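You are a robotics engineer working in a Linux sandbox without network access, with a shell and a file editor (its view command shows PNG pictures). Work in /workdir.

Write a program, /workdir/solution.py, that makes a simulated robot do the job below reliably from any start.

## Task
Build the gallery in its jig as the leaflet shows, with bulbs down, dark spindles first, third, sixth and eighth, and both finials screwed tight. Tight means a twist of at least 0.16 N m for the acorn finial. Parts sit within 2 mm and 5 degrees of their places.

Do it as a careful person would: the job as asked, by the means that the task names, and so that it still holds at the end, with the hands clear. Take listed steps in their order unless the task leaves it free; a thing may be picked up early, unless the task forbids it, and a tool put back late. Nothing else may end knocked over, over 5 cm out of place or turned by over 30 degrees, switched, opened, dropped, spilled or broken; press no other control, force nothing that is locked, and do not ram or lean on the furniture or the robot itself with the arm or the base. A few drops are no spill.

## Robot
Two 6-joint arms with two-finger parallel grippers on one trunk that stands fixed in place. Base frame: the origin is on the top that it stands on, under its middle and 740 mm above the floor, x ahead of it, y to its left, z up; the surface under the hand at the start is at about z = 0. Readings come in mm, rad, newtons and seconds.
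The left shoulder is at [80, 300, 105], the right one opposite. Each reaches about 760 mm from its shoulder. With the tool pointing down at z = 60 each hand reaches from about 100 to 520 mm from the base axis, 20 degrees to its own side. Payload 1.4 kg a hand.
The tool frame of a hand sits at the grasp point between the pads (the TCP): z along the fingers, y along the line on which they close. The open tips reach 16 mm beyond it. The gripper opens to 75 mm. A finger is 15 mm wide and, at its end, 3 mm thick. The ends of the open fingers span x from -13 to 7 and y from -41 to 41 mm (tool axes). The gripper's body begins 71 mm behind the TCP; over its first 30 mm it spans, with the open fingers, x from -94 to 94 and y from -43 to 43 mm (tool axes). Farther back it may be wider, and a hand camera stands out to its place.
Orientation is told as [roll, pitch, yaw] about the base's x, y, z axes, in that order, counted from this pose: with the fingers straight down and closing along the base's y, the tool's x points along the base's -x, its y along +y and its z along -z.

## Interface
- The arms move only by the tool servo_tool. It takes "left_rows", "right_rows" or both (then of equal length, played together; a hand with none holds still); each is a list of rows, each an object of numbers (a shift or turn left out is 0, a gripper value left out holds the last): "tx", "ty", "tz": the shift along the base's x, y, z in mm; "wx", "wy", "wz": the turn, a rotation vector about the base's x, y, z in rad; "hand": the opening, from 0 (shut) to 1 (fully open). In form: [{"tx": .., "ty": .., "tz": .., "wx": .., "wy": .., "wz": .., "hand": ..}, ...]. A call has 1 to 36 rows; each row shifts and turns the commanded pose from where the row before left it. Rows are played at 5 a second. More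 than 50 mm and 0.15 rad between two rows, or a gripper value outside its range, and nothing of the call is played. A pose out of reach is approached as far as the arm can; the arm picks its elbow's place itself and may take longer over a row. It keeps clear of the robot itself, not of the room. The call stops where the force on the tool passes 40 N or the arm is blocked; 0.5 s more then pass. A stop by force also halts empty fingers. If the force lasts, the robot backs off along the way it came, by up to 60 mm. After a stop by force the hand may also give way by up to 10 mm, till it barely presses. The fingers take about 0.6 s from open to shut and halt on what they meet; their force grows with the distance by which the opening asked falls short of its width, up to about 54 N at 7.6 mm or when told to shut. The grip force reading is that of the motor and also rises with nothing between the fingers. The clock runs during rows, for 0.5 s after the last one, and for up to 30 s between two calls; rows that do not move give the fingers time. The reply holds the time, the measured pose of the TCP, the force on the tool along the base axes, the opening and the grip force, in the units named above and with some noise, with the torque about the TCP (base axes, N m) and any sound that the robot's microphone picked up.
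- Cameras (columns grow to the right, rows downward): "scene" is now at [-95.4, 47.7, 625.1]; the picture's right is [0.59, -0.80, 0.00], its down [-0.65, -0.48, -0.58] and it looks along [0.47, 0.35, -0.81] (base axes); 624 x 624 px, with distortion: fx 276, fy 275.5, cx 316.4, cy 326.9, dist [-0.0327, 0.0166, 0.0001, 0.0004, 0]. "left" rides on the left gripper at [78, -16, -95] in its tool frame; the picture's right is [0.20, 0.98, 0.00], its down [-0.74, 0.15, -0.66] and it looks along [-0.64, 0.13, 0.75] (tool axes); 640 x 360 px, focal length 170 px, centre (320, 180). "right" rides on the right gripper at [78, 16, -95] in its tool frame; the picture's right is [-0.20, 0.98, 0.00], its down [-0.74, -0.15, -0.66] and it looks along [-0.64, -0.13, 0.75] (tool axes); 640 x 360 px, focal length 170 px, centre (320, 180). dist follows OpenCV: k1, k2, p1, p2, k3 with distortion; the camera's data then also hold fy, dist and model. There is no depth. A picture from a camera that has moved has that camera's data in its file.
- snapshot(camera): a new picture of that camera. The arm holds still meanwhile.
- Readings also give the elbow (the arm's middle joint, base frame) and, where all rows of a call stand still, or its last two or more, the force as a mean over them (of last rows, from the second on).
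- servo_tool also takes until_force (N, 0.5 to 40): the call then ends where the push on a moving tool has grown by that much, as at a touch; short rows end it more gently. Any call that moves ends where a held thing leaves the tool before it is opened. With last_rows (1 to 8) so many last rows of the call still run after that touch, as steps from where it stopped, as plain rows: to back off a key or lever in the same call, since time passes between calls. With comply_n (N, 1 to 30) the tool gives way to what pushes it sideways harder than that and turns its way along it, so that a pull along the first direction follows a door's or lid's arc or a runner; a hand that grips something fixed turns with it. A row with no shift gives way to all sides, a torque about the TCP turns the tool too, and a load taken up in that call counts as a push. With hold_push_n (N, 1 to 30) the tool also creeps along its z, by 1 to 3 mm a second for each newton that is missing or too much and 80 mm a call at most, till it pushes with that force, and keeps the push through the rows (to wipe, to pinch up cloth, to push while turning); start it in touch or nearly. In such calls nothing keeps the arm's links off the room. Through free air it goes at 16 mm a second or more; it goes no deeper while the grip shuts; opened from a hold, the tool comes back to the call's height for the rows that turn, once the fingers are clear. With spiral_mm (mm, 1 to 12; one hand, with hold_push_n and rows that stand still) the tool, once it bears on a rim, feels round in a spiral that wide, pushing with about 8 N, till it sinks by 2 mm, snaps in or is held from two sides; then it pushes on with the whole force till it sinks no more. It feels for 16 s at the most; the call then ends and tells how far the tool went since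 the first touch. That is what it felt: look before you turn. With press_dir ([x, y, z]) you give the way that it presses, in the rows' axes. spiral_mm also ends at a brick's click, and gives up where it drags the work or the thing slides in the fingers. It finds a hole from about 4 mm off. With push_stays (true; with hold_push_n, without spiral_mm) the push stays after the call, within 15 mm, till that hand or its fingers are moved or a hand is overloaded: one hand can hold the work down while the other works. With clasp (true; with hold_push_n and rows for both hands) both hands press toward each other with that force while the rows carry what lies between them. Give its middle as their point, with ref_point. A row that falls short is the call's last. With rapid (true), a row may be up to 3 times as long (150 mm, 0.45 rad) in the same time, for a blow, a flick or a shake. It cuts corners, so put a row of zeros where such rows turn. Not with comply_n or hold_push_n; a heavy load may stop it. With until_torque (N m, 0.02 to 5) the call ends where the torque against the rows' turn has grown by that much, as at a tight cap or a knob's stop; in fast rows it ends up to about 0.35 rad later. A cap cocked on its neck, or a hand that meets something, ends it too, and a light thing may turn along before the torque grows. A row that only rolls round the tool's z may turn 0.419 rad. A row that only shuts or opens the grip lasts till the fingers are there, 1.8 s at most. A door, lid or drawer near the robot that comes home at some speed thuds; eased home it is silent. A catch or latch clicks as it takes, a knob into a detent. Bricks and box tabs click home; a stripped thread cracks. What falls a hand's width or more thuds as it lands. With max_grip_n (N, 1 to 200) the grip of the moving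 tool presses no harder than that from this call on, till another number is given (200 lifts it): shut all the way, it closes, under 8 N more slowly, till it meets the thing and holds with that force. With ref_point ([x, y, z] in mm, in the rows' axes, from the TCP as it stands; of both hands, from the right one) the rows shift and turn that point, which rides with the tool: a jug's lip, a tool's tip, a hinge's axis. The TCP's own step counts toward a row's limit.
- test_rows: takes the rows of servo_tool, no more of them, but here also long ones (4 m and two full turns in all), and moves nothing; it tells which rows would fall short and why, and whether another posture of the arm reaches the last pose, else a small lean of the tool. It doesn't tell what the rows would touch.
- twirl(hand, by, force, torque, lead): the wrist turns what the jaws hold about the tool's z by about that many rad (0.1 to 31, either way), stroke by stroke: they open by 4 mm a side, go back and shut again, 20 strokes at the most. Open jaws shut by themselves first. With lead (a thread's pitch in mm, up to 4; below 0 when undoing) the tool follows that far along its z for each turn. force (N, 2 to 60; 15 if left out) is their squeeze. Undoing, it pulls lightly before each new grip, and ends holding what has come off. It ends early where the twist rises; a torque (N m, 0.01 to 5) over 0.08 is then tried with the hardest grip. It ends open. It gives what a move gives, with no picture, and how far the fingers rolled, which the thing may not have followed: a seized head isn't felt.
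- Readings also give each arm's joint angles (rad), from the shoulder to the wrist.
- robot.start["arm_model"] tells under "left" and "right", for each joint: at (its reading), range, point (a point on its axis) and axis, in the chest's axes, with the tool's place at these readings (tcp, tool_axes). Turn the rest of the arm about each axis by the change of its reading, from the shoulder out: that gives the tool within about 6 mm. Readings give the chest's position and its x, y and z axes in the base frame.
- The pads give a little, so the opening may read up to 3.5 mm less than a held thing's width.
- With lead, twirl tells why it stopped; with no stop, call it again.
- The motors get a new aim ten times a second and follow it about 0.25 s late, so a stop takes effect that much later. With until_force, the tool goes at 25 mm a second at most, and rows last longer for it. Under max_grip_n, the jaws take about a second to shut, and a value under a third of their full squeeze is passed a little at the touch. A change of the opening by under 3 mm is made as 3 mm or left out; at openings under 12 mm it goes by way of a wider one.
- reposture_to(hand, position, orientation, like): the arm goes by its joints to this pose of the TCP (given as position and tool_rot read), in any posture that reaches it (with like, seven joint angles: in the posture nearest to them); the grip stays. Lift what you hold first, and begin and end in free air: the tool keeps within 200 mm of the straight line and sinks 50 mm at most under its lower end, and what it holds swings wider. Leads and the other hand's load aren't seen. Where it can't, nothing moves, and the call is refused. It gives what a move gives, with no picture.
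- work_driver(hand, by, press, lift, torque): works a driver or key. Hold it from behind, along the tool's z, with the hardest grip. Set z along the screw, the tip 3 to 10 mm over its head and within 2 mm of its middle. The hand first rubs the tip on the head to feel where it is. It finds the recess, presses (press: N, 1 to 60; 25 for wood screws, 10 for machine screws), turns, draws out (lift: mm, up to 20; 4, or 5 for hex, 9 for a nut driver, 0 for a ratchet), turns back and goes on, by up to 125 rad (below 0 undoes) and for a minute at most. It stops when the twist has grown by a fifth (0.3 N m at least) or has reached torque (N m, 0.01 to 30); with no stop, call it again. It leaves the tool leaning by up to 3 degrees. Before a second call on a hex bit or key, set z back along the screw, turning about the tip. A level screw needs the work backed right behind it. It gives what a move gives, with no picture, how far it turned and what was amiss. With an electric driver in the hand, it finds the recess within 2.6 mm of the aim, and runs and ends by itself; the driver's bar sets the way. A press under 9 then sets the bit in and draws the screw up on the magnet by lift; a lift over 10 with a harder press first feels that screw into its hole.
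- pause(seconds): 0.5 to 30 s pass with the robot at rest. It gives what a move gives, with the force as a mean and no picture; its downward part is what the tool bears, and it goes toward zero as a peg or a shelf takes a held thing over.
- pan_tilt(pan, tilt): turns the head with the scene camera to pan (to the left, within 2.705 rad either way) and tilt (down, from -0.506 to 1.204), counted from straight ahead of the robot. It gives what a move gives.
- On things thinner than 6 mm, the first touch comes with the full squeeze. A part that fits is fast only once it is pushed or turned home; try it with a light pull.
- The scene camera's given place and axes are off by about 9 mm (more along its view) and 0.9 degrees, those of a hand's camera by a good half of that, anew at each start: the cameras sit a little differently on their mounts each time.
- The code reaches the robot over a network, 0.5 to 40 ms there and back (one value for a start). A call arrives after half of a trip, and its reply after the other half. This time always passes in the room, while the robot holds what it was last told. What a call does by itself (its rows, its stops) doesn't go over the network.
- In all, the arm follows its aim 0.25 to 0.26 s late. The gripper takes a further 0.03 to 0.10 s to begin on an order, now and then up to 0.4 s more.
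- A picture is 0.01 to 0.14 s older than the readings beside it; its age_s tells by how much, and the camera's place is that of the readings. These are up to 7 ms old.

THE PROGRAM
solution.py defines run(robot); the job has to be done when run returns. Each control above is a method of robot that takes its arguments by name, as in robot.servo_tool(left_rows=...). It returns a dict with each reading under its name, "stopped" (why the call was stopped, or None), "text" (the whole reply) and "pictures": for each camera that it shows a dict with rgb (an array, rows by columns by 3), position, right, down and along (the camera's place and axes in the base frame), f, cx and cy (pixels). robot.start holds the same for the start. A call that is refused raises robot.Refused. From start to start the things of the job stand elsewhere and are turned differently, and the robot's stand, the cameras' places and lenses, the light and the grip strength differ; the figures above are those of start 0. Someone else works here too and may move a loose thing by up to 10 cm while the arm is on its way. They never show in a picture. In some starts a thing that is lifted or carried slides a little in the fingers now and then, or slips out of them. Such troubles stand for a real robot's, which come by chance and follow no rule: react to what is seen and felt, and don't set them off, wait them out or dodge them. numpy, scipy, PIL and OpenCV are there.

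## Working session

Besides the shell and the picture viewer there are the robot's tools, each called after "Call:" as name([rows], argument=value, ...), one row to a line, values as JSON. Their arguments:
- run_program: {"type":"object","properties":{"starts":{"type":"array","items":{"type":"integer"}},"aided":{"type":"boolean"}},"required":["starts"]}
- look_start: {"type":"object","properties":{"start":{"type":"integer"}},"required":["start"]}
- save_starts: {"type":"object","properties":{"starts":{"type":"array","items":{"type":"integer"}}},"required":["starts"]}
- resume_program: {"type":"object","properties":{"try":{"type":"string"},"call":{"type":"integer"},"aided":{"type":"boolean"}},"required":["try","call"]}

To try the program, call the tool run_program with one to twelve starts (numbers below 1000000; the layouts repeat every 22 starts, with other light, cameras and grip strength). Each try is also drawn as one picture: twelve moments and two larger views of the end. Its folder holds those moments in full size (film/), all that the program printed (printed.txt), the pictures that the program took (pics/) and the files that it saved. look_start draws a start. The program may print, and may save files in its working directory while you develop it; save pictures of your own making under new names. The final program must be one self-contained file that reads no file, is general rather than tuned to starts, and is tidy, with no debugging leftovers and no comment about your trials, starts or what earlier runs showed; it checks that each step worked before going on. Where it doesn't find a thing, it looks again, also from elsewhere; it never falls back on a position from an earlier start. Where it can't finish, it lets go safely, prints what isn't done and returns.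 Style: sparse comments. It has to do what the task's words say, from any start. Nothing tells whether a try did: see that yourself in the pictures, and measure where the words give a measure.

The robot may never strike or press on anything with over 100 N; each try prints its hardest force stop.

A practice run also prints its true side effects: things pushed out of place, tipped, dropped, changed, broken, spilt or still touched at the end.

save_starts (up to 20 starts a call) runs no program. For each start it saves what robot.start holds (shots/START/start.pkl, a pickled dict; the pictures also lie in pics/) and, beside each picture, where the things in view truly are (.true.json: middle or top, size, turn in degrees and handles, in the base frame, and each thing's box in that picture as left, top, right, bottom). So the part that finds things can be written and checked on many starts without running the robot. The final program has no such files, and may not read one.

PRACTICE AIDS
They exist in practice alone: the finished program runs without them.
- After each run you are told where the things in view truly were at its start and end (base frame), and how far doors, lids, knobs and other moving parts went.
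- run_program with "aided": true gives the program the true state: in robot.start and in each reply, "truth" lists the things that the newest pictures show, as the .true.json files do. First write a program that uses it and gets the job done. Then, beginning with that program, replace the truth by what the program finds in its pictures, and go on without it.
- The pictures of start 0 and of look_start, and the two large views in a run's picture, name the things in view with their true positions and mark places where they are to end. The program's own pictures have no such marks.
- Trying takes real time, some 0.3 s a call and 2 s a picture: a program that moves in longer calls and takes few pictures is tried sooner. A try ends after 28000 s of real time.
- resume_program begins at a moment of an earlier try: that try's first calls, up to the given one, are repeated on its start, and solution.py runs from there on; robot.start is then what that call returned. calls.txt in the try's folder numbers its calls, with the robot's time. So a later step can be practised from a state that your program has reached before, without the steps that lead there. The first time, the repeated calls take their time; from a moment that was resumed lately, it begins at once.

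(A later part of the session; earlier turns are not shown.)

```bash
cd /workdir; cat src/f_planner.py src/h_scout.py
```

```text
# ---------------------------------------------------------------- planning

# Solids are a centre, half sizes, and whether they are round. These are the robot's mast and pedestals, with a margin.
FRAME = np.array([(0, 0, 350, 22, 22, 350, 1), (0, 0, 20, 55, 55, 20, 1), (60, 300, 70, 52, 52, 70, 1),
                  (60, -300, 70, 52, 52, 70, 1), (60, 300, 0, 45, 155, 45, 0), (60, -300, 0, 45, 155, 45, 0)], float)


class Room:
    """The solids that a hand has to keep clear of."""

    def __init__(self, things, arms=()):
        rows = [(np.eye(4), solid) for solid in FRAME] + [(t.T, solid) for t in things for solid in t.shape.solids]
        rows += [(pose(centre), (0, 0, 0, r, r, r, 1)) for arm in arms for centre, r in zip(*arm.balls())]
        self.centre = np.array([carry(T, solid[:3]) for T, solid in rows])
        self.axes = np.array([T[:3, :3] for T, _ in rows])
        self.half = np.array([solid[3:6] for _, solid in rows], float)
        self.round = np.array([solid[6] > 0 for _, solid in rows])

    def distances(self, points, among=slice(None)):
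        v = np.abs((points - self.centre[among, None]) @ self.axes[among])
        drums = self.round[among]
        v[drums, :, 0], v[drums, :, 1] = np.hypot(v[drums, :, 0], v[drums, :, 1]), -1e3
        v -= self.half[among, None]
        return norm(np.maximum(v, 0)) + np.minimum(v.max(2), 0)

    def clearance(self, points, radii=0.0, most=30):
        middle = (points.min(0) + points.max(0)) / 2
        near = self.distances(middle[None])[:, 0] < (norm(points - middle) + radii).max() + most
        least = min((points[:, 2] - radii).min(), most)
        return min(least, (self.distances(points, near) - radii).min()) if near.any() else least

    def hand_clearance(self, T, side, width, most=30):
        return min(self.clearance(carry(T, balls[:, :3]), balls[:, 3], most) for balls in hand_balls(side, round(width)))


def raised(q, side, by):
    """A posture with the hand higher up: leaning outward and drawn inward as far as wrist and elbow need."""
    T = shifted(chain(q, side)[0], Z * by)
    for _ in range(70):
        up, out = joints(T, side), outward(T, side)
        if up[2] < min(q[2], 0.6):
            T = shifted(T, out * -3)
        elif up[3] > HIGH[3] - 0.04:
            T = about(T[:3, 3], np.cross(out, Z) * 0.02) @ T
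        else:
            return np.clip(up, LOW + 0.02, HIGH - 0.02)
    return q


def route(arm, room, goal, widths, load):
    """Legs of postures (up, across, down) with room to spare for hand, forearm and load, or None."""
    start, side, stand = joints(arm.sent, arm.side), arm.side, arm.stand()

    def measure(q):
        T, points, axes = chain(q + arm.offsets(gravity(*chain(q, side))), side)
        T = stand @ T
        spare = [room.hand_clearance(T, side, width, 50) for width in widths]
        spare += [room.clearance(*arm_balls(points, axes, side), 50), elbow_room(T, points, side) + 12]
        return min(spare + [room.clearance(carry(T, points), 0, 50) for points in load])

    def passes(a, b, wanted):
        probe = [chain(q, side)[0] for q in np.linspace(a, b, 5)]
        sweep = 4 * max(norm(g[:3]) + 90 * norm(g[3:]) for g in map(gap, probe, probe[1:])) + 1e-6
        share = 0.0
        while share < 1:
            spare = measure(a + (b - a) * share) - wanted
            if spare < 0:
                return False
            share += (spare + 4) / sweep
        return True

    def ladder(q):
        rungs = [(q, measure(q))]
        for lift in (25, 30, 35, 40, 50, 60):
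            up = raised(rungs[-1][0], side, lift)
            if not passes(rungs[-1][0], up, min(rungs[0][1] - 2.5, 5)):
                break
            rungs.append((up, measure(up)))
        return rungs

    ups, downs = ladder(start), ladder(goal)
    pairs = sorted(product(range(len(ups)), range(len(downs))), key=lambda ij: sum(ij) + max(ij))
    for wanted, (i, j) in product((22, 12), pairs):
        (a, spare_a), (b, spare_b) = ups[i], downs[j]
        near, far = sorted((a, b), key=lambda q: norm((chain(q, side)[0][:3, 3] - base_of(side))[:2]))
        drawn_in = np.r_[0.8 * far[0] + 0.2 * near[0], near[1:]]
        for way in ([a, b], [a, drawn_in, b]):
            if min(spare_a, spare_b) > wanted + 2 and all(passes(p, q, wanted) for p, q in zip(way, way[1:])):
                return [[q for q, _ in ups[1:i + 1]], *([q] for q in way[1:]), [q for q, _ in downs[:j]][::-1]]
    return None


class Grip:
    """A way to hold a thing: the tool's pose in its frame, tilted in the fingers' plane, and the width there."""

    def __init__(self, height, width, tilt, pad, floor=-99.0, along=0.0, cost=0.0):
        R = turn(Y * -tilt) @ DOWN
        T = pose((along, 0, height) - R @ (Z * pad), R)
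        self.T = shifted(T, Z * max(0, floor - carry(T, FINGER_TIP)[:, 2].min()))
        self.width, self.tilt, self.cost = width, tilt, cost + 1.5 * min(abs(tilt - 0.1), 1.2) ** 1.5


STEEP, SLANTED = np.radians(np.arange(-30, 51, 10)), np.radians(np.arange(-160, 161, 10))
GRIPS = {
    'foot rail': [Grip(9, 36, t, 10, 3, x, abs(x) / 15) for t in STEEP for x in (0, -50, 50)],
    'top rail': [Grip(8, 30, t, 10, 3, x, abs(x) / 15) for t in STEEP for x in (0, -50, 50, -90, 90)],
    'spindle': [Grip(62, 14, t, 10) for t in STEEP] + [Grip(62, 14, t, 13, cost=2) for t in SLANTED],
    'post': [Grip(53, 24, t, pad, cost=(pad - 9) / 2) for t in SLANTED[5:-5] for pad in (9, 12)],
    'finial': [Grip(8, 28, t, 10, 2.5) for t in STEEP] + [Grip(8, 28, t, pad, cost=pad / 2 - 4) for t in SLANTED for pad in (10, 13)],
}
WIDE, AJAR = 13, 7

# The moves of a thing onto itself. A post may also be turned upside down.
TURNS = {kind: np.array([flat(0, 0, 0, a) for a in np.arange(0, 6.28, np.pi if 'rail' in kind else np.pi / 12)]) for kind in GRIPS}
SYMMETRIES = {**TURNS, 'post': np.vstack([TURNS['post'], pose(Z * POST[-1][1], DOWN) @ TURNS['post']])}


def approach(H):
    """The steepest way up that keeps a thing between the fingers."""
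    return unit(Z - H[:3, 1] * H[2, 1])


def stance_for(arm, room, poses, width, rises, sight=None):
    """The best of these tool poses, each to be kept along a way up. Returns cost and number, or None."""
    back, side, ranked = inv(arm.stand()), arm.side, []
    offsets = arm.offsets(np.array([0, 8, 5, 1, 0, 0]))
    reach = norm(poses[:, :3, 3] - poses[:, :3, :3] @ TOOL - base_of(side) - SHOULDER * Z)
    for k in np.nonzero((poses[:, 2, 2] < -0.2) & (np.abs(poses[:, 2, 1]) < 0.6) & (reach < 620))[0]:
        H = poses[k]
        q = joints(back @ H, side) - offsets
        if leeway(q) > 0.04:
            up = joints(back @ shifted(H, approach(H) * rises[-1]), side) - offsets
            excess = max(0, up[3] - HIGH[3] + 0.15)
            up[3] -= excess
            spare = min(leeway(q), leeway(up))
            if spare > 0.04 and excess < 0.3 and q[2] > 0.6 and up[2] > 0.51:
                strain = 0.2 * abs(q[5]) + 0.5 * abs(q[4] - np.pi / 2) + 0.2 / (q[2] - 0.45)
                ranked.append((strain + 0.08 / spare + 5 * excess, k))
    best = None
    for cost, k in sorted(ranked):
        if best is not None and cost + 0.5 > best[0]:
            break
        H = poses[k]
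        clear = min(room.hand_clearance(shifted(H, approach(H) * rise), side, width) for rise in rises)
        clear = min(clear, elbow_room(*chain(joints(back @ H, side), side)[:2], side))
        if sight is not None:
            line = np.linspace(sight, carry(H, arm.mount[:3, 3]), 12)[2:]
            cost += 0.15 * max(0, 12 - room.clearance(line))
        if clear > 0.8 and (best is None or cost + 4 / clear < best[0]):
            best = cost + 4 / clear, k
    return best


# ---------------------------------------------------------------- looking about

# Bearing from straight ahead to the arm's own side, radius, height, tilt, roll, sway and opening.
SURVEY = {'left': [(0, 280, 210, 0.35, 0, 0, 75), (-0.9, 300, 210, 0.35, -0.7, 0, 30), (-0.7, 300, 210, 0.35, 1.2, -0.3, 75),
                   (-0.1, 320, 210, 0.4, -1.3, 0.3, 50), (0.2, 230, 290, 0.8, -0.3, 0, 75), (0.6, 300, 210, 0.35, -1.2, 0, 50),
                   (0.7, 380, 200, 0.42, 0.4, 0, 30), (0.9, 200, 200, 0.3, 0, 0, 75), (1.3, 380, 200, 0.42, 0.2, 0, 75),
                   (1.7, 330, 210, 0.35, -1.1, 0.3, 50)],
          'right': [(0, 280, 210, 0.35, 0, 0, 75), (-0.9, 300, 210, 0.35, -0.7, 0, 30), (-0.7, 300, 210, 0.35, 1.2, -0.3, 75),
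                    (-0.4, 230, 290, 0.8, -0.3, 0, 75), (-0.1, 320, 210, 0.4, -1.3, 0.3, 50)]}
PARK = {'left': (1.0, 220, 220, 0.45, 0, 0), 'right': (0, 200, 220, 0.45, 0, 0)}
GONE = 0.45


def stance(side, bearing, radius, z, tilt, roll, sway):
    R = turn(Z * bearing * side)
    return pose(base_of(side) + R @ X * radius + Z * z, R @ turn(Y * -tilt) @ turn(X * sway * side) @ turn(Z * roll * side) @ DOWN)


def rating(sights):
    """The mean match over some sights."""
    match, share = np.array([*sights, (0, 0.05)]).T
    return match @ share / share.sum()


class Scout:
    """Moves the arms through free air and keeps track of where things are."""

    def __init__(self, robot):
        self.robot, self.world = robot, World()
        self.arms = [Arm(robot, self.world, name) for name in ('left', 'right')]
        self.active = self.arms[0]

    def new(self, kind):
        return self.world.enlist(Thing(kind))

    def known(self, *but):
        return [t for t in self.world.things if t.arm is None and t not in but]

    def room(self, arm, *but, more=()):
        return Room([*self.known(*but), *more], [other for other in self.arms if other not in (arm, self.active)])

    def park(self, arm):
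        self.travel(arm, stance(arm.side, *PARK[arm.name]))

    def use(self, arm):
        """Parks the other arm. An arm's first pictures tell how it truly stands."""
        if arm is not self.active:
            self.park(self.active)
            self.active = arm
        if not arm.ready:
            sights = [sight for view in self.sweep(arm) for sight in self.world.review(view, self.known() + [None]).values()]
            arm.ready = rating(sights) > SEEN

    def try_travel(self, arm, T, width=None):
        """Returns whether there was a free way to T."""
        goal, width = arm.aim(T), width if arm.held is None else None
        load = [] if arm.held is None else [carry(arm.held.T, arm.held.shape.cloud[::2])]
        legs = leeway(goal) > 0 and route(arm, self.room(arm), goal, {round(width or arm.width), round(arm.width)}, load)
        for k, leg in enumerate(legs or []):
            if leg and not arm.follow(leg, 1 if 0 < k < len(legs) - 1 else 0.7, width=width if k == 1 else None):
                raise Trouble('the arm was stopped on its way')
        if legs:
            arm.relax()
        return bool(legs)

    def travel(self, arm, T, width=None):
        if not self.try_travel(arm, T, width):
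            raise Trouble('there is no free way for the arm')

    def study(self, view):
        seen = self.world.absorb(view, self.world.things)
        for thing in self.world.things:
            thing.match, thing.share = seen.get(thing, (0, 0))
        return view

    def look(self, arm):
        return self.study(arm.snapshot())

    def sweep(self, arm):
        """Pictures of the whole table from high above it."""
        return [arm.snapshot() for *way, width in SURVEY[arm.name] if self.try_travel(arm, stance(arm.side, *way), width)]

    def peek(self, arm, spot, asides, distance=110):
        """Pictures of a spot from close by, each from as far to that side as the arm can go."""
        out, views = heading(spot - base_of(arm.side)), []
        for aside in asides:
            room = self.room(arm)
            for more, share, tilt in product((0, 50, 100), (1, 0.6, 0.3, 0), np.arange(0.25, 1.05, 0.1)):
                R = turn(Z * (out + aside * share)) @ turn(Y * -tilt) @ DOWN
                H = pose(spot - R[:, 2] * (more + max(distance, (110 - spot[2]) / np.cos(tilt))), R)
                if leeway(arm.aim(H)) > 0.06 and room.hand_clearance(H, arm.side, FULL_OPEN) > 20 and self.try_travel(arm, H, FULL_OPEN):
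                    views.append(self.look(arm))
                    break
        return views

    def pick_out(self, thing, views, wanted):
        """Gives a thing the pose that fits the views best. Returns its match and share in each view."""
        world, thing.T = self.world, None
        for view in views:
            world.review(view, [])
            mask_known(view, self.known())
        before, tried, best = world.remember(), [], (0, world.remember(), {})
        for merit, T, cov in search(thing.kind, views, self.known(), wanted, world.rng):
            middle = carry(T, thing.shape.middle)
            if len(tried) < 4 and all(norm(middle - other) > 10 or abs(T[:3, 2] @ axis) < 0.9 for other, axis in tried):
                tried.append((middle, T[:3, 2]))
                world.put(thing, T, cov)
                sights = {view: sight for view in views for sight in world.review(view, [thing]).values()}
                score = rating(sights.values()) + 2 * merit
                if score > best[0] and abs(thing.middle[2] - middle[2]) < 6:
                    best = score, world.remember(), sights
                world.recall(before)
        world.recall(best[1])
        return best[2]

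    def find(self, arm, thing, views, wanted=on_table):
        """Seeks a thing in the views, and makes sure of it from close by. New pictures are added to the views."""
        refused, small = [], thing.kind in SMALL

        def left_over(points):
            return np.all([wanted(points), *(~near(points) for near in refused)], axis=0)

        for _ in range(4 if views else 0):
            sights = self.pick_out(thing, views, left_over)
            if thing.T is None or not small and rating(sights.values()) > 0.7:
                break
            spot, thing.T = thing.middle, None
            close = self.peek(arm, spot, (-0.8, 0, 0.8), 110 if small else 190)
            views += close
            sights = self.pick_out(thing, views, around(spot, 35 if small else 70))
            if rating(sorted(sights[view] for view in close if view in sights)[-2:]) > SEEN:
                break
            thing.T = None
            refused.append(around(spot, 25))
        return thing.T is not None

    def find_from_above(self, things):
        """Finds large things with the head's camera."""
        view = View(self.robot.snapshot(camera='scene')['pictures']['scene'])
        for thing in things:
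            for _, T, _ in search(thing.kind, [view], self.known(), on_table, self.world.rng)[:1]:
                self.world.put(thing, T, doubt(18, 0.2, 0.001, 0.025))

    def locate(self, thing):
        """Finds a thing anew: near where it was last seen, else all over the table and with either arm."""
        arm, spot = self.active, thing.last_seen
        if spot is not None:
            spot = np.r_[spot[:2], 20]
            if self.find(arm, thing, self.peek(arm, spot, (-1, -0.3, 0.3, 1), 190), around(spot, 170)):
                return
        for arm in (arm, *(other for other in self.arms if other is not arm and arm.held is None), arm):
            self.use(arm)
            if self.find(arm, thing, self.sweep(arm)):
                return
        raise Trouble(f'the {thing.kind} is not to be found')

    def trace(self, base):
        """Finds a jig or a stand anew, with all that sits on it."""
        world, old = self.world, base.T
        riders = [(t, inv(old) @ t.T) for t in self.known(base) if t.base is base]
        base.lose()
        for rider, _ in riders:
            rider.T = None
        try:
            self.locate(base)
        finally:
            if base.T is None:
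                base.T = old
            if base.T[:3, 0] @ old[:3, 0] < 0:
                base.T = base.T @ flat(0, 0, 0, np.pi)
            for rider, local in riders:
                world.put(rider, base.T @ local, doubt(0.7, 0.3, 0.01, 0.005), on=rider.on)
```

```bash
cd /workdir; cat src/i_hands.py
```

```text
# ---------------------------------------------------------------- taking and fitting

HOVER, FLEX = 14, 0.8


class Seat:
    """A place on a thing or on the table. What is put there first meets it by entry higher up, at the touch points."""

    def __init__(self, on, local, entry=0.0, touch=(0,)):
        self.on, self.local, self.entry, self.touch = on, local, entry, np.outer(touch, X)

    @property
    def T(self):
        return self.local if self.on is None else self.on.T @ self.local

    def misfit(self, thing):
        """How far a thing is beside and above this seat, and by how much it leans."""
        here = inv(self.T) @ thing.place
        points = carry(here, self.touch * np.sign(here[0, 0])) - self.touch
        return norm(points[:, :2]).max(), points[:, 2].max(), lean(here)

    def holds(self, thing):
        return thing.T is not None and thing.arm is None and (np.abs(self.misfit(thing)) < (2, 2.2, 0.08)).all()


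def rise_over(thing, H):
    """How far the fingers have to rise from the grasp H to clear the thing."""
    near = carry(thing.place, thing.shape.cloud)
    near = near[norm((near - H[:3, 3])[:, :2]) < 50]
    return (near[:, 2].max() - carry(H, FINGER_TIP)[:, 2].min() + 8) / approach(H)[2]


def to_take(arm, room, thing, grip):
    """The cost of taking a thing with this grip, and the symmetry that goes with it. None where it can't be done."""
    poses = thing.T @ SYMMETRIES[thing.kind] @ grip.T
    rise = max(rise_over(thing, poses[poses[:, 2, 2].argmin()]), thing.sunk + HOVER)
    found = stance_for(arm, room, poses, grip.width + WIDE, (0, min(rise / 2, 15), rise))
    return found and (found[0], SYMMETRIES[thing.kind][found[1]])


def to_fit(arm, room, kind, seat, grasp, width):
    top = seat.entry + HOVER
    found = stance_for(arm, room, seat.T @ TURNS[kind] @ grasp, width + AJAR, (0, 15, top / 2, top), seat.T[:3, 3] + Z * seat.entry)
    return found and (found[0], TURNS[kind][found[1]])


def cheapest(options, count=1):
    return dict(sorted(options.items(), key=lambda item: item[1][0])[:count])


class Hands(Scout):
    """Takes things and puts them into their seats."""

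    def takes(self, thing, ways, stand_in=None):
        """Those of the ways (arm, grip) in which a thing can be taken, with the cost added."""
        rooms = {arm: self.room(arm, thing, more=[stand_in or thing]) for arm in self.arms}
        found = {(arm, grip): to_take(arm, rooms[arm], stand_in or thing, grip) for arm, grip in ways}
        return {way: (ways[way][0] + take[0], take[1]) for way, take in found.items() if take}

    def fits(self, thing, seat, ways):
        rooms = {arm: self.room(arm, thing) for arm in self.arms}
        found = {(arm, grip): to_fit(arm, rooms[arm], thing.kind, seat, grip.T, grip.width) for arm, grip in ways}
        return {way: (ways[way][0] + fit[0], ways[way][1]) for way, fit in found.items() if fit}

    def stops(self, thing):
        """Free places where a thing can be put down for a while."""
        known, kind = self.known(thing), thing.kind
        room, spots = self.room(self.active, thing), []
        ring = np.array([turn(Z * a)[:, 0] for a in np.arange(12) * np.pi / 6])
        for arm, bearing, radius in product(self.arms, np.arange(-1.2, 1.7, 0.15), (260, 310, 360, 410)):
            spot = base_of(arm.side) + turn(Z * bearing * arm.side)[:, 0] * radius
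            patch = spot + np.vstack([ring * 25, ring * 50])
            heights = level(known, patch)
            if np.ptp(heights) == 0 and heights[0] < JIG_TOP and on_table(spot + ring * 90).all():
                spot[2] = heights[0]
                free = min(room.clearance(spot + ring * r + Z * r * 0.6, 0, r * 0.55) / r for r in (12, 30, 60, 100, 150))
                spots.append((abs(radius - 330) / 400 + norm(spot - thing.middle) / 1500 - 4 * free, spot))
        chosen = []
        for _, spot in sorted(spots, key=lambda s: s[0]):
            if len(chosen) < 5 and all(norm(spot - other) > 90 for other in chosen):
                chosen.append(spot)
        rests = [(rest, 12 if lean(rest) > 0.8 else 1) for rest in RESTS[kind][kind == 'spindle':2]] if kind in SMALL else [(pose(), 12)]
        seats = [Seat(None, flat(*spot, 2 * np.pi * k / count) @ rest) for spot in chosen for rest, count in rests for k in range(count)]
        if kind == 'spindle':
            seats += [seat for stand in known if stand.kind == 'stand' for seat in rack(stand)]
        return [seat for seat in seats if room.clearance(carry(shifted(seat.T, Z * (seat.entry + 6)), thing.shape.cloud)) > 4]

    def plan(self, thing, seat, variety):
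        """Arm, grip, symmetry and where to go: to the seat, or else to a stop where the thing can be taken anew."""
        ways = {(arm, grip): (grip.cost + 1.5 * (arm is not self.active) + variety * self.world.rng.random(), None)
                for arm in self.arms for grip in GRIPS[thing.kind]}
        options = []
        for limit in (1.5, np.inf):
            takes = self.takes(thing, {way: known for way, known in ways.items() if known[0] < limit})
            options = [(cost, *way, S, seat) for way, (cost, S) in self.fits(thing, seat, takes).items()]
            if any(option[0] < 4 for option in options):
                break
        if takes and not any(option[0] < 10 for option in options):
            takes, onward = cheapest(takes, 10), cheapest(self.fits(thing, seat, ways), 24)
            for stop in self.stops(thing):
                for way, (cost, S) in cheapest(self.fits(thing, stop, takes)).items():
                    stand_in = Thing(thing.kind)
                    stand_in.T = stop.T
                    rest = min([again for again, _ in self.takes(thing, onward, stand_in).values()], default=50)
                    options.append((0.5 * cost + rest + 3, *way, S, stop))
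        if not options:
            raise Trouble(f'there is no grasp for the {thing.kind}')
        return min(options, key=lambda option: option[0])[1:]

    def confirm(self, arm, thing):
        """Looks whether a thing is still where it is believed to be."""
        base = thing.base
        if base is thing and thing.kind not in LEVELS:
            self.world.loosen(thing, doubt(1.5, 0, 0, 0.005))
        self.look(arm)
        if base.kind in LEVELS and rating((t.match, t.share) for t in self.known() if t.base is base) < GONE:
            self.trace(base)
            raise Trouble(f'the {base.kind} had been moved')
        if thing.kind in GRIPS and arm.held is None and thing.match < GONE:
            here, width = arm.tool, arm.width
            if not self.verify(arm, thing):
                raise Trouble(f'the {thing.kind} is not where it was')
            self.travel(arm, here, width)

    def verify(self, arm, thing):
        """Looks at a thing from up to three sides. One that is not there counts as lost."""
        sights = []
        for aside in (0, -0.9, 0.9):
            if self.peek(arm, thing.middle, [aside], 110 if thing.kind in SMALL else 190):
                sights.append((thing.match, thing.share))
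                if thing.match > 0.7:
                    return True
        if rating(sights) < GONE and sum(share for _, share in sights) > 0.2:
            thing.lose()
        return thing.T is not None

    def take(self, arm, thing, grip, S):
        def over(height):
            H = thing.T @ S @ grip.T
            H = shifted(H, approach(H) * height)
            return arm.eased(H, H[:3, 3])

        rise = rise_over(thing, over(0))
        headroom = carry(thing.T, thing.shape.cloud)[:, 2].max() + 25 - over(rise)[2, 3]
        if headroom > 30:
            self.travel(arm, arm.true(raised(arm.aim(over(rise)), arm.side, headroom))[0], grip.width + WIDE)
            self.confirm(arm, thing)
        self.travel(arm, over(rise), grip.width + WIDE)
        self.confirm(arm, thing)
        if norm(gap(arm.tool, over(rise))[:3]) > 2.5:
            arm.go(over(rise))
        arm.steer(over(4), step=10)
        self.confirm(arm, thing)
        for _ in range(3):
            miss = arm.steer(over(0))
            if miss is None or norm(miss[:3]) < 0.9:
                break
        ideal, before, lift = inv(grip.T), arm.tool, max(thing.sunk + HOVER, 20)
        arm.grip(0)
        if abs(arm.width - grip.width + 1.2) > 3:
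            arm.grip(grip.width + WIDE)
            arm.go(over(rise))
            self.verify(arm, thing)
            raise Trouble(f'the fingers have missed the {thing.kind}')
        T = nudged(ideal, gap(ideal, inv(before) @ thing.T @ S) * [1, 0, 1, 0, 1, 0])
        self.world.put(thing, T, np.diag(np.array([0.7, 0.4, 0.6, 0.01, 0.012, 0.01]) ** 2), arm=arm)
        arm.held, arm.hold, thing.sunk = thing, grip, 0
        H = shifted(arm.tool, Z * lift)
        arm.go(arm.eased(H, H[:3, 3]), step=8)

    def slacken(self, thing, slide, pivot):
        """Allows for a held thing having slid downward and pivoted between the pads."""
        M, down = lever(thing.T[:3, 3] - Z * 9), thing.arm.tool[2, :3] * [1, 0, 1]
        cov = np.diag(np.array([0.1 + slide / 6, 0.03, 0.1 + slide / 6, 0.002, 0.003 + pivot, 0.002]) ** 2)
        cov[:3, :3] += np.outer(down, down) * slide ** 2
        self.world.loosen(thing, M @ cov @ M.T)

    def regard(self, arm):
        """Looks at the thing in the hand. Returns whether it has shifted there."""
        world, thing, view = self.world, arm.held, arm.snapshot()
        before, trials = world.remember(), []
        for slide, pivot, handicap in ((0, 0, 0), (4, 0, 0.13), (0, 0.15, 0.16), (8, 0.3, 0.2)):
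            if not trials or max(trial[0] for trial in trials) < 0.75:
                world.recall(before)
                self.slacken(thing, slide, pivot)
                self.study(view)
                trials.append((thing.match - handicap, handicap > 0, world.remember()))
        _, shifted_in_hand, memory = max(trials, key=lambda trial: trial[0])
        world.recall(memory)
        return shifted_in_hand

    def fit(self, arm, seat):
        """Brings the held thing to a seat, feels it in, presses it home and lets go."""
        thing, grip = arm.held, arm.hold

        def over(height, aside=np.zeros(3)):
            T = shifted(seat.T @ S, Z * height + aside)
            return arm.eased(T @ inv(thing.T), T[:3, 3])

        def height():
            return carry(thing.place, thing.shape.middle)[2] - carry(seat.T, thing.shape.middle)[2]

        def press(to, aside):
            arm.go(nudged(over(to, aside), arm.allowance), step=2.5)
            return height() - to

        for _ in range(3):
            found = to_fit(arm, self.room(arm), thing.kind, seat, inv(thing.T), grip.width)
            if not found:
                raise Trouble(f'the {thing.kind} is held badly')
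            S = found[1]
            self.travel(arm, over(seat.entry + HOVER))
            if not self.regard(arm):
                break
        if seat.on is not None and rating((t.match, t.share) for t in self.known() if t.base is seat.on.base) < GONE:
            self.confirm(arm, seat.on)
        aside = np.zeros(3)
        for attempt in range(12 if seat.entry else 0):
            aside = spiral(attempt - 1) * 0.55
            arm.steer(over(seat.entry + 4.5, aside), step=5)
            self.regard(arm)
            for _ in range(5):
                arm.steer(over(seat.entry + 2, aside))
                if norm((carry(thing.place, seat.touch) - carry(seat.T @ S, seat.touch) - aside)[:, :2]).max() < 0.7:
                    break
            if press(seat.entry - 4, aside) < 1.4:
                break
            self.slacken(thing, max(abs(height() + FLEX - seat.entry) - 1, 0), 0.02 * (thing.kind != 'finial'))
        else:
            if seat.entry:
                arm.go(over(seat.entry + HOVER), step=5)
                raise Trouble(f'the {thing.kind} does not go in')
            arm.steer(over(3), step=5)
        snags, home = 0, -3.5 if seat.entry else -1.5
        while snags < 8:
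            goal = max(height() - 6, home)
            short = press(goal, aside)
            if goal == home and height() < 1:
                break
            if short > 2.5:
                snags += 1
                aside = spiral(snags) * 0.7
                press(height() + 3, aside)
        left = height()
        press(max(left + 1.5, -0.5), aside)
        self.let_go(arm, seat, S, left)

    def let_go(self, arm, seat, S, left):
        thing, H = arm.held, arm.tool
        H, arm.held = shifted(H, approach(H) * rise_over(thing, H)), None
        tilt, yaw = (0.02, 1e-4) if thing.kind in SMALL else (0.004, 0.004)
        cov = doubt(0.5, 1.5 + max(left, 0) / 2, tilt, yaw) if seat.entry else resting(thing.shape, seat.T, 2)
        self.world.put(thing, seat.T @ S, cov, on=seat.on)
        thing.sunk = seat.entry
        arm.grip(arm.hold.width + AJAR)
        arm.go(arm.eased(H, H[:3, 3]), step=10)
        self.look(arm)
        if not seat.entry:
            thing.lose()
        elif not (thing.match > SEEN and seat.holds(thing)):
            self.verify(arm, thing)

    def set_down(self, arm):
        """Puts the held thing down at the best stop."""
        thing, room = arm.held, self.room(arm)
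        found = [(to_fit(arm, room, thing.kind, stop, inv(thing.T), arm.hold.width), stop) for stop in self.stops(thing)]
        found = [(fit[0] + 3 * lean(stop.T), stop) for fit, stop in found if fit]
        if not found:
            raise Trouble(f'there is no place to put the {thing.kind} down')
        self.fit(arm, min(found, key=lambda item: item[0])[1])

    def install(self, thing, seat):
        """Brings a thing into its seat, in as many goes as it takes."""
        setbacks = []
        for _ in range(20):
            if seat.holds(thing):
                return
            try:
                if thing.T is None:
                    self.locate(thing)
                elif thing.arm is None:
                    arm, grip, S, target = self.plan(thing, seat, len(setbacks) / 2)
                    self.use(arm)
                    self.take(arm, thing, grip, S)
                    self.fit(arm, target)
                elif len(setbacks) % 2:
                    self.fit(thing.arm, seat)
                else:
                    self.set_down(thing.arm)
            except Trouble as trouble:
                setbacks.append(str(trouble))
                if setbacks.count(str(trouble)) > 5:
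                    raise
                print(f'Trying again: {trouble}.')
        raise Trouble(f'the {thing.kind} does not get into its place')


def spiral(k):
    return turn(Z * k * 2.4)[:, 0] * np.sqrt(k + 1) * (k > 0)


def rack(stand):
    return [Seat(stand, flat(x, y, RACK_TOP - TENON), TENON) for x, y in RACK_HOLES]
```

```bash
cd /workdir; cat src/j_builder.py src/z_run.py; cat dev/full.py dev/exp_base.py dev/devlib.py
```

```text
# ---------------------------------------------------------------- the job

DARK_PLACES = (0, 2, 5, 7)
THREAD, PITCH, TIGHT = 6.0, 1.0, 0.28
NOTCH = 0.15


class Step:
    """A seat and the parts that may go there. part is the one that sits there."""

    def __init__(self, name, parts, seat):
        self.name, self.parts, self.seat, self.part = name, parts, seat, None


class Builder(Hands):
    """Builds the gallery in the leaflet's order."""

    def __init__(self, robot):
        super().__init__(robot)
        self.jig, self.foot, self.top = (self.new(kind) for kind in ('jig', 'foot rail', 'top rail'))
        self.posts, self.finials = ([self.new(kind) for _ in RODS] for kind in ('post', 'finial'))
        self.dark, self.pale, foot, rim = [], [], self.foot, FOOT_HIGH + POST_HIGH
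        self.stages = [
            [Step('foot rail', [foot], Seat(self.jig, flat(0, 0, JIG_TOP), 9, RODS))],
            [Step(f'spindle {k + 1}', self.dark if k in DARK_PLACES else self.pale, Seat(foot, flat(x, 0, FOOT_HIGH - TENON), TENON))
             for k, x in enumerate(HOLES)],
            [Step(f'end post {k + 1}', self.posts, Seat(foot, flat(x, 0, FOOT_HIGH), ROD_HIGH - FOOT_HIGH)) for k, x in enumerate(RODS)],
            [Step('top rail', [self.top], Seat(foot, flat(0, 0, rim), ROD_HIGH - rim, RODS))],
            [Step(f'finial {k + 1}', self.finials, Seat(foot, flat(x, 0, rim + TOP_HIGH), ROD_HIGH - rim - TOP_HIGH))
             for k, x in enumerate(RODS)]]
        self.steps = sum(self.stages, [])

    def survey(self):
        world, (left, right) = self.world, self.arms
        for arm in self.arms:
            arm.follow([raised(arm.q, arm.side, 40)])
        right.follow([joints(stance(right.side, *PARK['right']), right.side)])
        views, left.ready, stand = self.sweep(left), True, self.new('stand')
        self.find_from_above([self.jig, stand])
        sights = [world.review(view, self.known() + [None]) for view in views]
        for thing in (self.jig, stand):
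            if rating(seen[thing] for seen in sights if thing in seen) < SEEN and not self.find(left, thing, views):
                self.locate(thing)
        spindles = [self.new('spindle') for _ in RACK_HOLES]
        for spindle, seat in zip(spindles, rack(stand)):
            world.put(spindle, seat.T, doubt(0.7, 0.3, 0.02, 1e-4), on=stand)
            spindle.sunk = seat.entry
        for view in views:
            world.review(view, spindles)
        sorted_out = self.sort_by_shade(spindles, views)
        self.find(left, self.new('leaflet'), views)
        for thing in (self.foot, self.top, self.new('board'), *self.posts, *self.finials):
            if not self.find(left, thing, views) and thing.kind != 'board':
                self.locate(thing)
        if not sorted_out and not self.sort_by_shade(spindles, self.peek(self.active, stand.middle, (-0.8, 0, 0.8), 170)):
            raise Trouble('dark and pale spindles cannot be told apart')

    def sort_by_shade(self, spindles, views):
        """Returns whether the views tell the dark spindles from the pale ones."""
        light = np.array([tone(views, carry(spindle.T, Z * 55))[0] for spindle in spindles])
        order, count = np.argsort(light), len(DARK_PLACES)
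        self.dark[:], self.pale[:] = [spindles[k] for k in order[:count]], [spindles[k] for k in order[count:]]
        return light.min() > 0 and light[order[count]] > 1.2 * light[order[count - 1]]

    def stroke_for(self, finial, seat):
        """Arm, grip, and the first and last azimuth of the longest clockwise stroke that can be made on a finial."""
        best = (0,)
        for arm, grip in product(self.arms, GRIPS['finial'][:len(STEEP)]):
            room, first, before = self.room(arm, finial), None, None
            for angle in np.arange(3 * np.pi, -np.pi, -NOTCH):
                H = seat.T @ flat(0, 0, 0, angle) @ grip.T
                q, up = arm.aim(H), arm.aim(shifted(H, Z * 10))
                if (min(leeway(q), leeway(up)) < 0.07 or q[2] < 0.7 or room.hand_clearance(H, arm.side, grip.width + WIDE) < 1
                        or elbow_room(*chain(q, arm.side)[:2], arm.side) < 1):
                    first = None
                    continue
                first, before = angle if first is None or np.abs(q - before).max() > 0.5 else first, q
                merit = (first - angle - 0.3) / (1 + grip.cost + (arm is not self.active))
                if merit > best[0]:
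                    best = merit, arm, grip, first, angle
        if len(best) == 1:
            raise Trouble('the finial is out of reach for screwing')
        return best[1:]

    def screw(self, finial, seat):
        """Turns a finial down stroke by stroke, until the twist has grown by TIGHT over that of the free thread."""
        arm, grip, first, last = self.stroke_for(finial, seat)
        self.use(arm)

        def height():
            return max(seat.misfit(finial)[1], 0)

        def at(angle, lift=0.0, back=0.0):
            H = seat.T @ flat(0, 0, height() + lift, angle) @ grip.T @ pose(Z * -back / np.cos(grip.tilt))
            return arm.eased(H, H[:3, 3])

        def swing_to(start, end, lift=0.0):
            angles = np.linspace(start, end, int(abs(end - start) / 0.142) + 2)[1:]
            return arm.play([chain(arm.aim(at(angle, lift)), arm.side)[0] for angle in angles])

        rise, ajar = rise_over(finial, at(first)), grip.width + WIDE - 2
        self.travel(arm, at(first, back=rise), ajar)
        self.confirm(arm, finial)
        arm.go(at(first), step=8)
        free, excess, budget, tight = [], [0.0], (height() / PITCH + 3) * 2 * np.pi, False
        while budget > 0 and not tight:
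            self.look(arm)
            arm.go(at(first))
            angle, twists, lift, excess = first, [], -0.5, [min(excess[-1], TIGHT / 2)]
            try:
                arm.grip(0)
                while angle > last + 0.03 and not tight:
                    step = min(1.4 if height() > 3 else 0.12 if excess[-1] > 0.07 else 0.28, angle - last)
                    finial.T = shifted(finial.T, -Z * min(step / 2 / np.pi * PITCH, height()))
                    budget -= step
                    if not swing_to(angle, angle - step, lift):
                        raise Trouble('the arm was stopped while screwing')
                    angle, lift = angle - step, np.clip(lift + 0.08 * (arm.force[2] - 2), -1.5, 2)
                    twist = arm.torque[2] + np.cross(arm.tool[:3, 3] - seat.T[:3, 3], arm.force)[2] / 1000
                    usual = [m for a, m in free if abs(a - angle) < 0.3] or [m for _, m in free] or [0.1]
                    twists.append((angle, twist))
                    excess.append(twist - np.median(usual))
                    tight = np.mean(excess[-2:]) > TIGHT
            finally:
                arm.grip(ajar)
            free += twists if height() > 1.8 or excess[-1] < 0.07 else []
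            self.world.loosen(finial, doubt(0.2, 0.4, 0.005, 0))
            if not tight:
                swing_to(angle, first)
        arm.go(at(angle, back=rise), step=10)
        self.look(arm)
        return tight and (seat.holds(finial) or self.verify(arm, finial) and seat.holds(finial))

    def fasten(self, finial, seat):
        perch = Seat(seat.on, seat.local @ pose(Z * THREAD), seat.entry - THREAD)
        for _ in range(5):
            if finial.on is not seat.on:
                self.install(finial, perch)
            try:
                if self.screw(finial, seat):
                    return
            except Trouble as trouble:
                print(f'Trying again: {trouble}.')
        raise Trouble('a finial does not get tight')

    def complete(self, stage):
        """Takes the steps of a stage that are still open, from the jig's far end to its near end."""
        along = self.jig.T[:3, 0] * np.sign(self.jig.T[:3, 0] @ (self.jig.middle - base_of(1)))
        for step in sorted(stage, key=lambda step: -step.seat.T[:3, 3] @ along):
            if step.part is None:
                spare = [part for part in step.parts if all(part is not other.part for other in stage)]
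                part = min(spare, key=lambda t: np.inf if t.T is None else norm(t.middle - base_of(self.active.side)))
                (self.fasten if part.kind == 'finial' else self.install)(part, step.seat)
                step.part = part

    def inspect(self):
        """Looks the gallery over, and opens again the steps whose part is not in its seat."""
        arm, sighted = self.active, set()
        for x, aside in ((-70, -0.7), (0, 0), (70, 0.7)):
            self.peek(arm, carry(self.foot.T, (x, 0, 50)), [aside], 150)
            sighted |= {thing for thing in self.known() if thing.match > SEEN}
        for step in self.steps:
            part = step.part
            if part and not (part in sighted and step.seat.holds(part) or self.verify(arm, part) and step.seat.holds(part)):
                step.part = None

    def build(self):
        """What the top rail will close in is inspected before that goes on."""
        for stages in (self.stages[:3], self.stages):
            for stage in stages:
                self.complete(stage)
            self.inspect()

    def withdraw(self):
        """Puts down what is still held, and takes the hand away."""
        arm = self.active
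        for _ in range(2):
            if arm.held is not None:
                with suppress(Trouble):
                    self.set_down(arm)
        with suppress(Trouble):
            if arm.held is not None:
                arm.nudge(-Z * arm.tool[2, 3], until_force=6)
                arm.held = None
                arm.grip(arm.width + AJAR)
        with suppress(Trouble):
            if not self.try_travel(arm, stance(arm.side, *PARK[arm.name])):
                arm.follow([raised(joints(arm.sent, arm.side), arm.side, 60)])


def run(robot):
    builder = Builder(robot)
    try:
        builder.survey()
        builder.build()
    except Trouble as trouble:
        print(f'Giving up: {trouble}.')
    finally:
        builder.withdraw()
    undone = [step.name for step in builder.steps if step.part is None]
    print(f'Not done: {", ".join(undone)}.' if undone else 'The gallery is built.')
RESUME='/workdir/runs/027_start46/spindle_6.pkl'
LIMIT[0]=9
UNDO=True
def undo_test(J):
    for st in J.stages[-1]:
        f,seat=st.part,st.seat
        if f is None: continue
        a,g,first,last=J.stroke_for(f,seat)
        def at(an,lift=0): H=seat.T@flat(0,0,1+lift,an)@g.T; return a.eased(H,H[:3,3])
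        J.travel(a,at(last,rise_over(f,at(last))),39); J.look(a); a.go(at(last),step=8); J.look(a); a.go(at(last)); a.grip(0); out=[]
        for an in np.arange(last+.07,min(last+2.2,first),.07):
            a.go(at(an)); out.append(a.torque[2]+np.cross(a.tool[:3,3]-seat.T[:3,3],a.force)[2]/1000)
        print('UNDO',st.name,np.array(out)); a.grip(39); a.go(at(an,35))
def run(robot):
    J=restore(robot,RESUME) if RESUME else Builder(Spy(robot))
    try:
        if not RESUME: J.survey(); save(J,'survey')
        J.build()
        if UNDO: undo_test(J)
    except Enough: pass
    except Trouble as e:
        import traceback; traceback.print_exc(file=LOG); _print('FAILED',e)
    J.withdraw()
    _print('done',sum(s.part is not None for s in J.steps),'t',J.robot.t)
LOG=open("log.txt","w",buffering=1); _print=print
def print(*a,file=None,**k): _print(*a,file=LOG,**k)
class Spy:
    def __init__(s,robot): s._r=robot; s.start=robot.start; s.Refused=robot.Refused; s.n=0; s.truth=robot.start.get('truth'); s.t=0
    def __getattr__(s,name):
        if name.startswith('_'): raise AttributeError(name)
        f=getattr(s._r,name)
        def call(**k):
            r=f(**k); s.n+=1; s.t=r.get('time',s.t)
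            if 'truth' in r: s.truth=r['truth']
            if r.get('stopped'): print('  [%d] stopped:'%s.n,r['stopped'])
            for l in r['text'].split('\n'):
                if l and not l.startswith(('left_','right_','time','chest','head pan','left joints allow','right joints allow','stopped','picture','left picture','right picture')) and name!='snapshot': print('  [%d]'%s.n,l[:300])
            return r
        return call
class Pk(pickle.Pickler):
    def persistent_id(s,o):
        if isinstance(o,Spy): return ('spy',)
        if isinstance(o,View): return ('none',)
        if isinstance(o,Shape):
            for k,v in SHAPES.items():
                if v is o: return ('shape',k)
        if isinstance(o,type) and globals().get(o.__name__) is o and o.__module__==Spy.__module__: return ('cls',o.__name__)
class Up(pickle.Unpickler):
    def persistent_load(s,p): return s.spy if p[0]=='spy' else None if p[0]=='none' else SHAPES[p[1]] if p[0]=='shape' else globals()[p[1]]
def save(job,name):
    with open(name.replace(' ','_')+'.pkl','wb') as f: Pk(f).dump((job.robot.n,job))
    print('CHECKPOINT',name,'call',job.robot.n,'t %.0f'%job.robot.t)
checkpoint=save
def restore(robot,path):
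    u=Up(open(path,'rb')); u.spy=Spy(robot); u.spy.n,job=u.load()
    for a in job.arms:
        if robot is not None and a.name+'_position' in robot.start: a.read(robot.start)
    return job
DUMP=[True]; NL=[0,None]; _study=Scout.study; MR=np.array([1,1,1,1e3,1e3,1e3])
def dev_study(s,v):
    if NL[1] is not v and DUMP[0]:
        with open('st%03d.pk'%(NL[0]+1),'wb') as f: Pk(f).dump((s.robot.n,(s,cv2.imencode('.png',v.rgb)[1],v.f,v.centre,v.T,v.arm,v.state)))
    a=v.arm; C0=a.camera()[0]; h0=a.held and a.held.T; _study(s,v); again=NL[1] is v; NL[0]+=not again; NL[1]=v
    print('  %s %d [%d] t%.0f'%('also' if again else 'look',NL[0],s.robot.n,s.robot.t),(gap(C0,v.T)*MR).round(1),' '.join('%s%s%.0f'%('*'*(t is a.held),t.kind[:2],t.match*100) for t in s.world.things if t.share>.05),'' if a.held is None else (gap(h0,a.held.T)*MR).round(1))
    if not again: cv2.imwrite('ov%03d.jpg'%NL[0],overlay(v,s.world)[...,::-1])
    return v
Scout.study=dev_study
_pick=Scout.pick_out
def dev_pick(s,t,views,wanted):
    t0=time.process_time(); r=_pick(s,t,views,wanted)
    print('PICK',t.kind,'none' if t.T is None else '%s axis %s lean %.0f rating %.2f'%(t.middle.round(),t.T[:3,2 if t.kind in SMALL else 0],np.degrees(lean(t.T)),rating(r.values())),' '.join('%.0f'%(100*m) for m,_ in r.values()),'%.1fs'%(time.process_time()-t0)); return r
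Scout.pick_out=dev_pick
_plan=Hands.plan
def dev_plan(s,t,seat,v):
    t0=time.process_time(); a,g,S,to=r=_plan(s,t,seat,v); H=t.T@S@g.T
    print('PLAN',t.kind,t.middle.round(),'lean %.0f'%np.degrees(lean(t.T)),a.name,'tilt %.0f cost %.1f'%(np.degrees(g.tilt),g.cost),'z',H[:3,2],'yz %.2f'%H[2,1],'direct' if to is seat else 'STOP %s %s'%(to.T[:3,3].round(),to.T[:3,2]),'%.1fs'%(time.process_time()-t0)); return r
Hands.plan=dev_plan
_go=Arm.go
def dev_go(a,T,step=15,**k):
    r=_go(a,T,step,**k)
    if step==2.5: print('    press [%d] to z %.1f miss'%(a.robot.n,T[2,3]),(gap(T,a.tool)*MR).round(1),'F',a.force.round(),'w',a.width)
    return r
Arm.go=dev_go
_let=Hands.let_go
def dev_let(s,a,seat,S,left):
    t=a.held; _let(s,a,seat,S,left); print('LETGO',t.kind,'left %.1f'%left,'lost' if t.T is None else np.round(seat.misfit(t),2),'match %.2f'%t.match)
Hands.let_go=dev_let
_sw=Builder.stroke_for
def dev_sw(s,f,seat):
    a,g,p,q=r=_sw(s,f,seat); print('STROKE',a.name,'tilt %.0f span %.2f'%(np.degrees(g.tilt),p-q)); return r
Builder.stroke_for=dev_sw
_play=Arm.play
def dev_play(a,poses,width=None,**k):
    r=_play(a,poses,width,**k); f=sys._getframe(2)
    if sys._getframe(1).f_code.co_name=='swing_to' and a.width<32:
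        L=f.f_locals; tw=a.torque[2]+np.cross(a.tool[:3,3]-L['seat'].T[:3,3],a.force)[2]/1000
        print('   screw [%d] budget %.2f az %.2f twist %.3f prev excess %.3f z %.2f lift %.1f'%(a.robot.n,L['budget'],L['angle']-L['step'],tw,L['excess'][-1],L['height'](),L['lift']),a.force,a.width)
    return r
Arm.play=dev_play
LIMIT=[99]
class Enough(Exception): pass
def wrap_step(name):
    f=getattr(Builder,name)
    def g(s,t,seat):
        st=[x for x in s.steps if x.seat is seat]
        if st and sum(x.part is not None for x in s.steps)>=LIMIT[0]: raise Enough()
        f(s,t,seat)
        if st: st[0].part=t; save(s,st[0].name)
    setattr(Builder,name,g)
wrap_step('install'); wrap_step('fasten')
_ins=Builder.inspect
def dev_ins(s):
    _ins(s); print('INSPECT',' | '.join('%s %s'%(x.name[0]+x.name[-1],'-' if x.part is None else '%.1f %.1f'%x.seat.misfit(x.part)[:2]) for x in s.steps))
Builder.inspect=dev_ins
_ver=Hands.verify
def dev_ver(s,a,t):
    r=_ver(s,a,t); print('VERIFY',t.kind,r,'%.2f'%t.match); return r
Hands.verify=dev_ver
def timed(f):
    def g(*a,**k):
        t=time.process_time(); r=f(*a,**k); t=time.process_time()-t
        if t>1.5: print('   slow',f.__name__,'%.1f'%t)
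        return r
    return g
route=timed(route)
def get(job,kind): return [t for t in job.world.things if t.kind==kind]
def tell(job,word):
    for t in job.robot.truth or []:
        if word in t['name']: print('   truth',t['name'],t['centre'],t.get('yaw'),t.get('tilt'))
def say(a,tag): print('  ',tag,'tool',a.tool[:3,3],'lag',gap(a.sent,a.reading)[:3],'F',a.force,'M',a.torque,'w',a.width,a.reply[a.name+'_grasp_force'])
_try=Scout.try_travel
def dev_try(s,a,T,width=None):
    r=_try(s,a,T,width)
    if not r:
        print('   no way to',T[:3,3],T[:3,2],'q',a.aim(T))
        with open('noway%d.pk'%s.robot.n,'wb') as f: Pk(f).dump((s.robot.n,(s,a,T,width)))
    return r
Scout.try_travel=dev_try
QLOG=open('q.txt','w',buffering=1)
_play3=_play
def _play(a,poses,width=None,**k):
    r=_play3(a,poses,width,**k)
    if r and 'left_joint angles' in a.reply: QLOG.write(' '.join('%.5f'%x for x in (a.robot.n,a.side,*joints(a.sent,a.side),*a.q,*a.force,*a.torque,*a.sense,*a.reply[a.name+'_joint angles']))+'\n')
    return r
import sys,pickle,time,os,copy
np.set_printoptions(precision=2,suppress=True,linewidth=200)
def overlay(view,world,k=2,box=None,things=None):
    im=view.rgb.copy(); im[view.mask>0]=(im[view.mask>0]*.6).astype(np.uint8)+np.uint8([0,0,40]); im=cv2.resize(im,None,fx=k,fy=k,interpolation=cv2.INTER_CUBIC)
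    for t in things or world.things:
        e=Edges.of(view,t.shape,t.place,[(o.shape,o.place) for o in world.things if o is not t])
        col=(0,255,255) if (t.match or 0)>.45 else (255,0,255)
        for a,b in zip(e.pixels,e.normal):
            d=b[::-1]*[1,-1]*.6*k; c=(a+.5)*k-.5
            cv2.line(im,tuple(np.round((c-d)*16).astype(int)),tuple(np.round((c+d)*16).astype(int)),col,1,cv2.LINE_AA,4)
    if box: im=im[box[1]*k:box[3]*k,box[0]*k:box[2]*k]
    return im[::-1,::-1].copy()
def from_truth(truth):
    out=[]
    for t in truth:
        if 'yaw' not in t: continue
        n=t['name']; x,y,z=t['centre']; yaw=np.radians(t['yaw']); lo=t['foot_top_z'][0]
        if t['tilt']>3: continue
        if n=='gallery jig': out.append(('jig',flat(x,y,0,yaw),n))
        elif 'board' in n: out.append(('stand' if 'right' in n else 'board',flat(x,y,0,yaw+np.pi/2),n))
        else:
            for k in ('foot rail','top rail','spindle','post','finial'):
                if k in n: out.append((k,flat(x,y,lo,yaw),n))
    return out
```

```bash
cd /workdir; ls runs/027_start47 | head -30; tail -30 runs/027_start47/log.txt; grep -n "out of reach\|short by\|stopped" runs/027_start4*/log.txt | head -20; tail -3 runs/027_start47/q.txt
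```

```text
calls.txt
end_post_1.pkl
end_post_2.pkl
film
film.png
finial_1.pkl
finial_2.pkl
foot_rail.pkl
log.txt
ov001.jpg
ov002.jpg
ov003.jpg
ov004.jpg
ov005.jpg
ov006.jpg
ov007.jpg
ov008.jpg
ov009.jpg
ov010.jpg
ov011.jpg
ov012.jpg
ov013.jpg
ov014.jpg
ov015.jpg
ov016.jpg
ov017.jpg
ov018.jpg
ov019.jpg
ov020.jpg
ov021.jpg
   screw [873] budget 19.23 az 3.00 twist 0.067 prev excess 0.012 z 0.00 lift -0.8 [-1.   1.9 -0.2] 26.2
   screw [874] budget 19.05 az 2.82 twist 0.144 prev excess 0.012 z 0.00 lift -1.0 [1.8 1.3 2.7] 26.2
  look 126 [877] t1204 [-0.1 -0.2 -0.2  0.   1.2 -1.3] ji66 fo65 to74 po38 po67 fi86 st95 sp50 sp43 sp94 sp89 sp80 sp21 sp93 sp35 le100 bo25 
   screw [880] budget 18.93 az 5.40 twist 0.140 prev excess 0.084 z 0.00 lift -0.5 [ 2.1 -1.7  4.5] 26.8
   screw [881] budget 18.81 az 5.28 twist 0.180 prev excess 0.084 z 0.00 lift -0.3 [-0.7 -0.7 -0.5] 26.8
   screw [882] budget 18.69 az 5.16 twist 0.309 prev excess 0.124 z 0.00 lift -0.5 [-1.2 -0.8  2.1] 26.8
   screw [883] budget 18.57 az 5.04 twist 0.388 prev excess 0.241 z 0.00 lift -0.5 [1.4 1.7 4.6] 26.8
  look 127 [886] t1212 [ 0.8  0.1 -0.3  1.7 -0.8  1.8] ji74 fo82 to76 po56 po59 fi83 fi71 st94 sp88 sp68 sp93 sp46 sp83 sp40 sp68 sp67 le100 bo62 
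CHECKPOINT finial 1 call 886 t 1212
  look 128 [890] t1218 [-0.1  0.   0.1 -1.4 -7.4  0.7] ji87 fo75 to77 po70 po73 fi78 fi94 st95 sp90 sp71 sp90 sp91 sp87 sp93 sp59 sp90 le93 bo100 
  [892] left hand out of reach, approached as far as the arm can: row 6 (row 6: joint 4 at its end (1 is at the shoulder); short by 5.0 mm and 0.035 rad)
Traceback (most recent call last):
  File "solution.py", line 2033, in run
    J.build()
    ~~~~~~~^^
  File "solution.py", line 1867, in build
    self.inspect()
    ~~~~~~~~~~~~^^
  File "solution.py", line 1998, in dev_ins
    _ins(s); print('INSPECT',' | '.join('%s %s'%(x.name[0]+x.name[-1],'-' if x.part is None else '%.1f %.1f'%x.seat.misfit(x.part)[:2]) for x in s.steps))
    ~~~~^^^
  File "solution.py", line 1855, in inspect
    self.peek(arm, carry(self.foot.T, (x, 0, 50)), [aside], 150)
    ~~~~~~~~~^^^^^^^^^^^^^^^^^^^^^^^^^^^^^^^^^^^^^^^^^^^^^^^^^^^
  File "solution.py", line 1307, in peek
    if leeway(arm.aim(H)) > 0.06 and room.hand_clearance(H, arm.side, FULL_OPEN) > 20 and self.try_travel(arm, H, FULL_OPEN):
                                                                                          ~~~~~~~~~~~~~~~^^^^^^^^^^^^^^^^^^^
  File "solution.py", line 1277, in try_travel
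    raise Trouble('the arm was stopped on its way')
<run_path>.Trouble: the arm was stopped on its way
runs/027_start46/log.txt:121:  [211] stopped: stopped in row 2 (left hand): the force on the tool changed by as much as was asked; the commanded pose now lies on the row's line, as far along as the tool got
runs/027_start47/log.txt:524:  [892] left hand out of reach, approached as far as the arm can: row 6 (row 6: joint 4 at its end (1 is at the shoulder); short by 5.0 mm and 0.035 rad)
runs/027_start47/log.txt:542:    raise Trouble('the arm was stopped on its way')
runs/027_start47/log.txt:543:<run_path>.Trouble: the arm was stopped on its waytail: cannot open 'runs/027_start47/q.txt' for reading: No such file or directory
```

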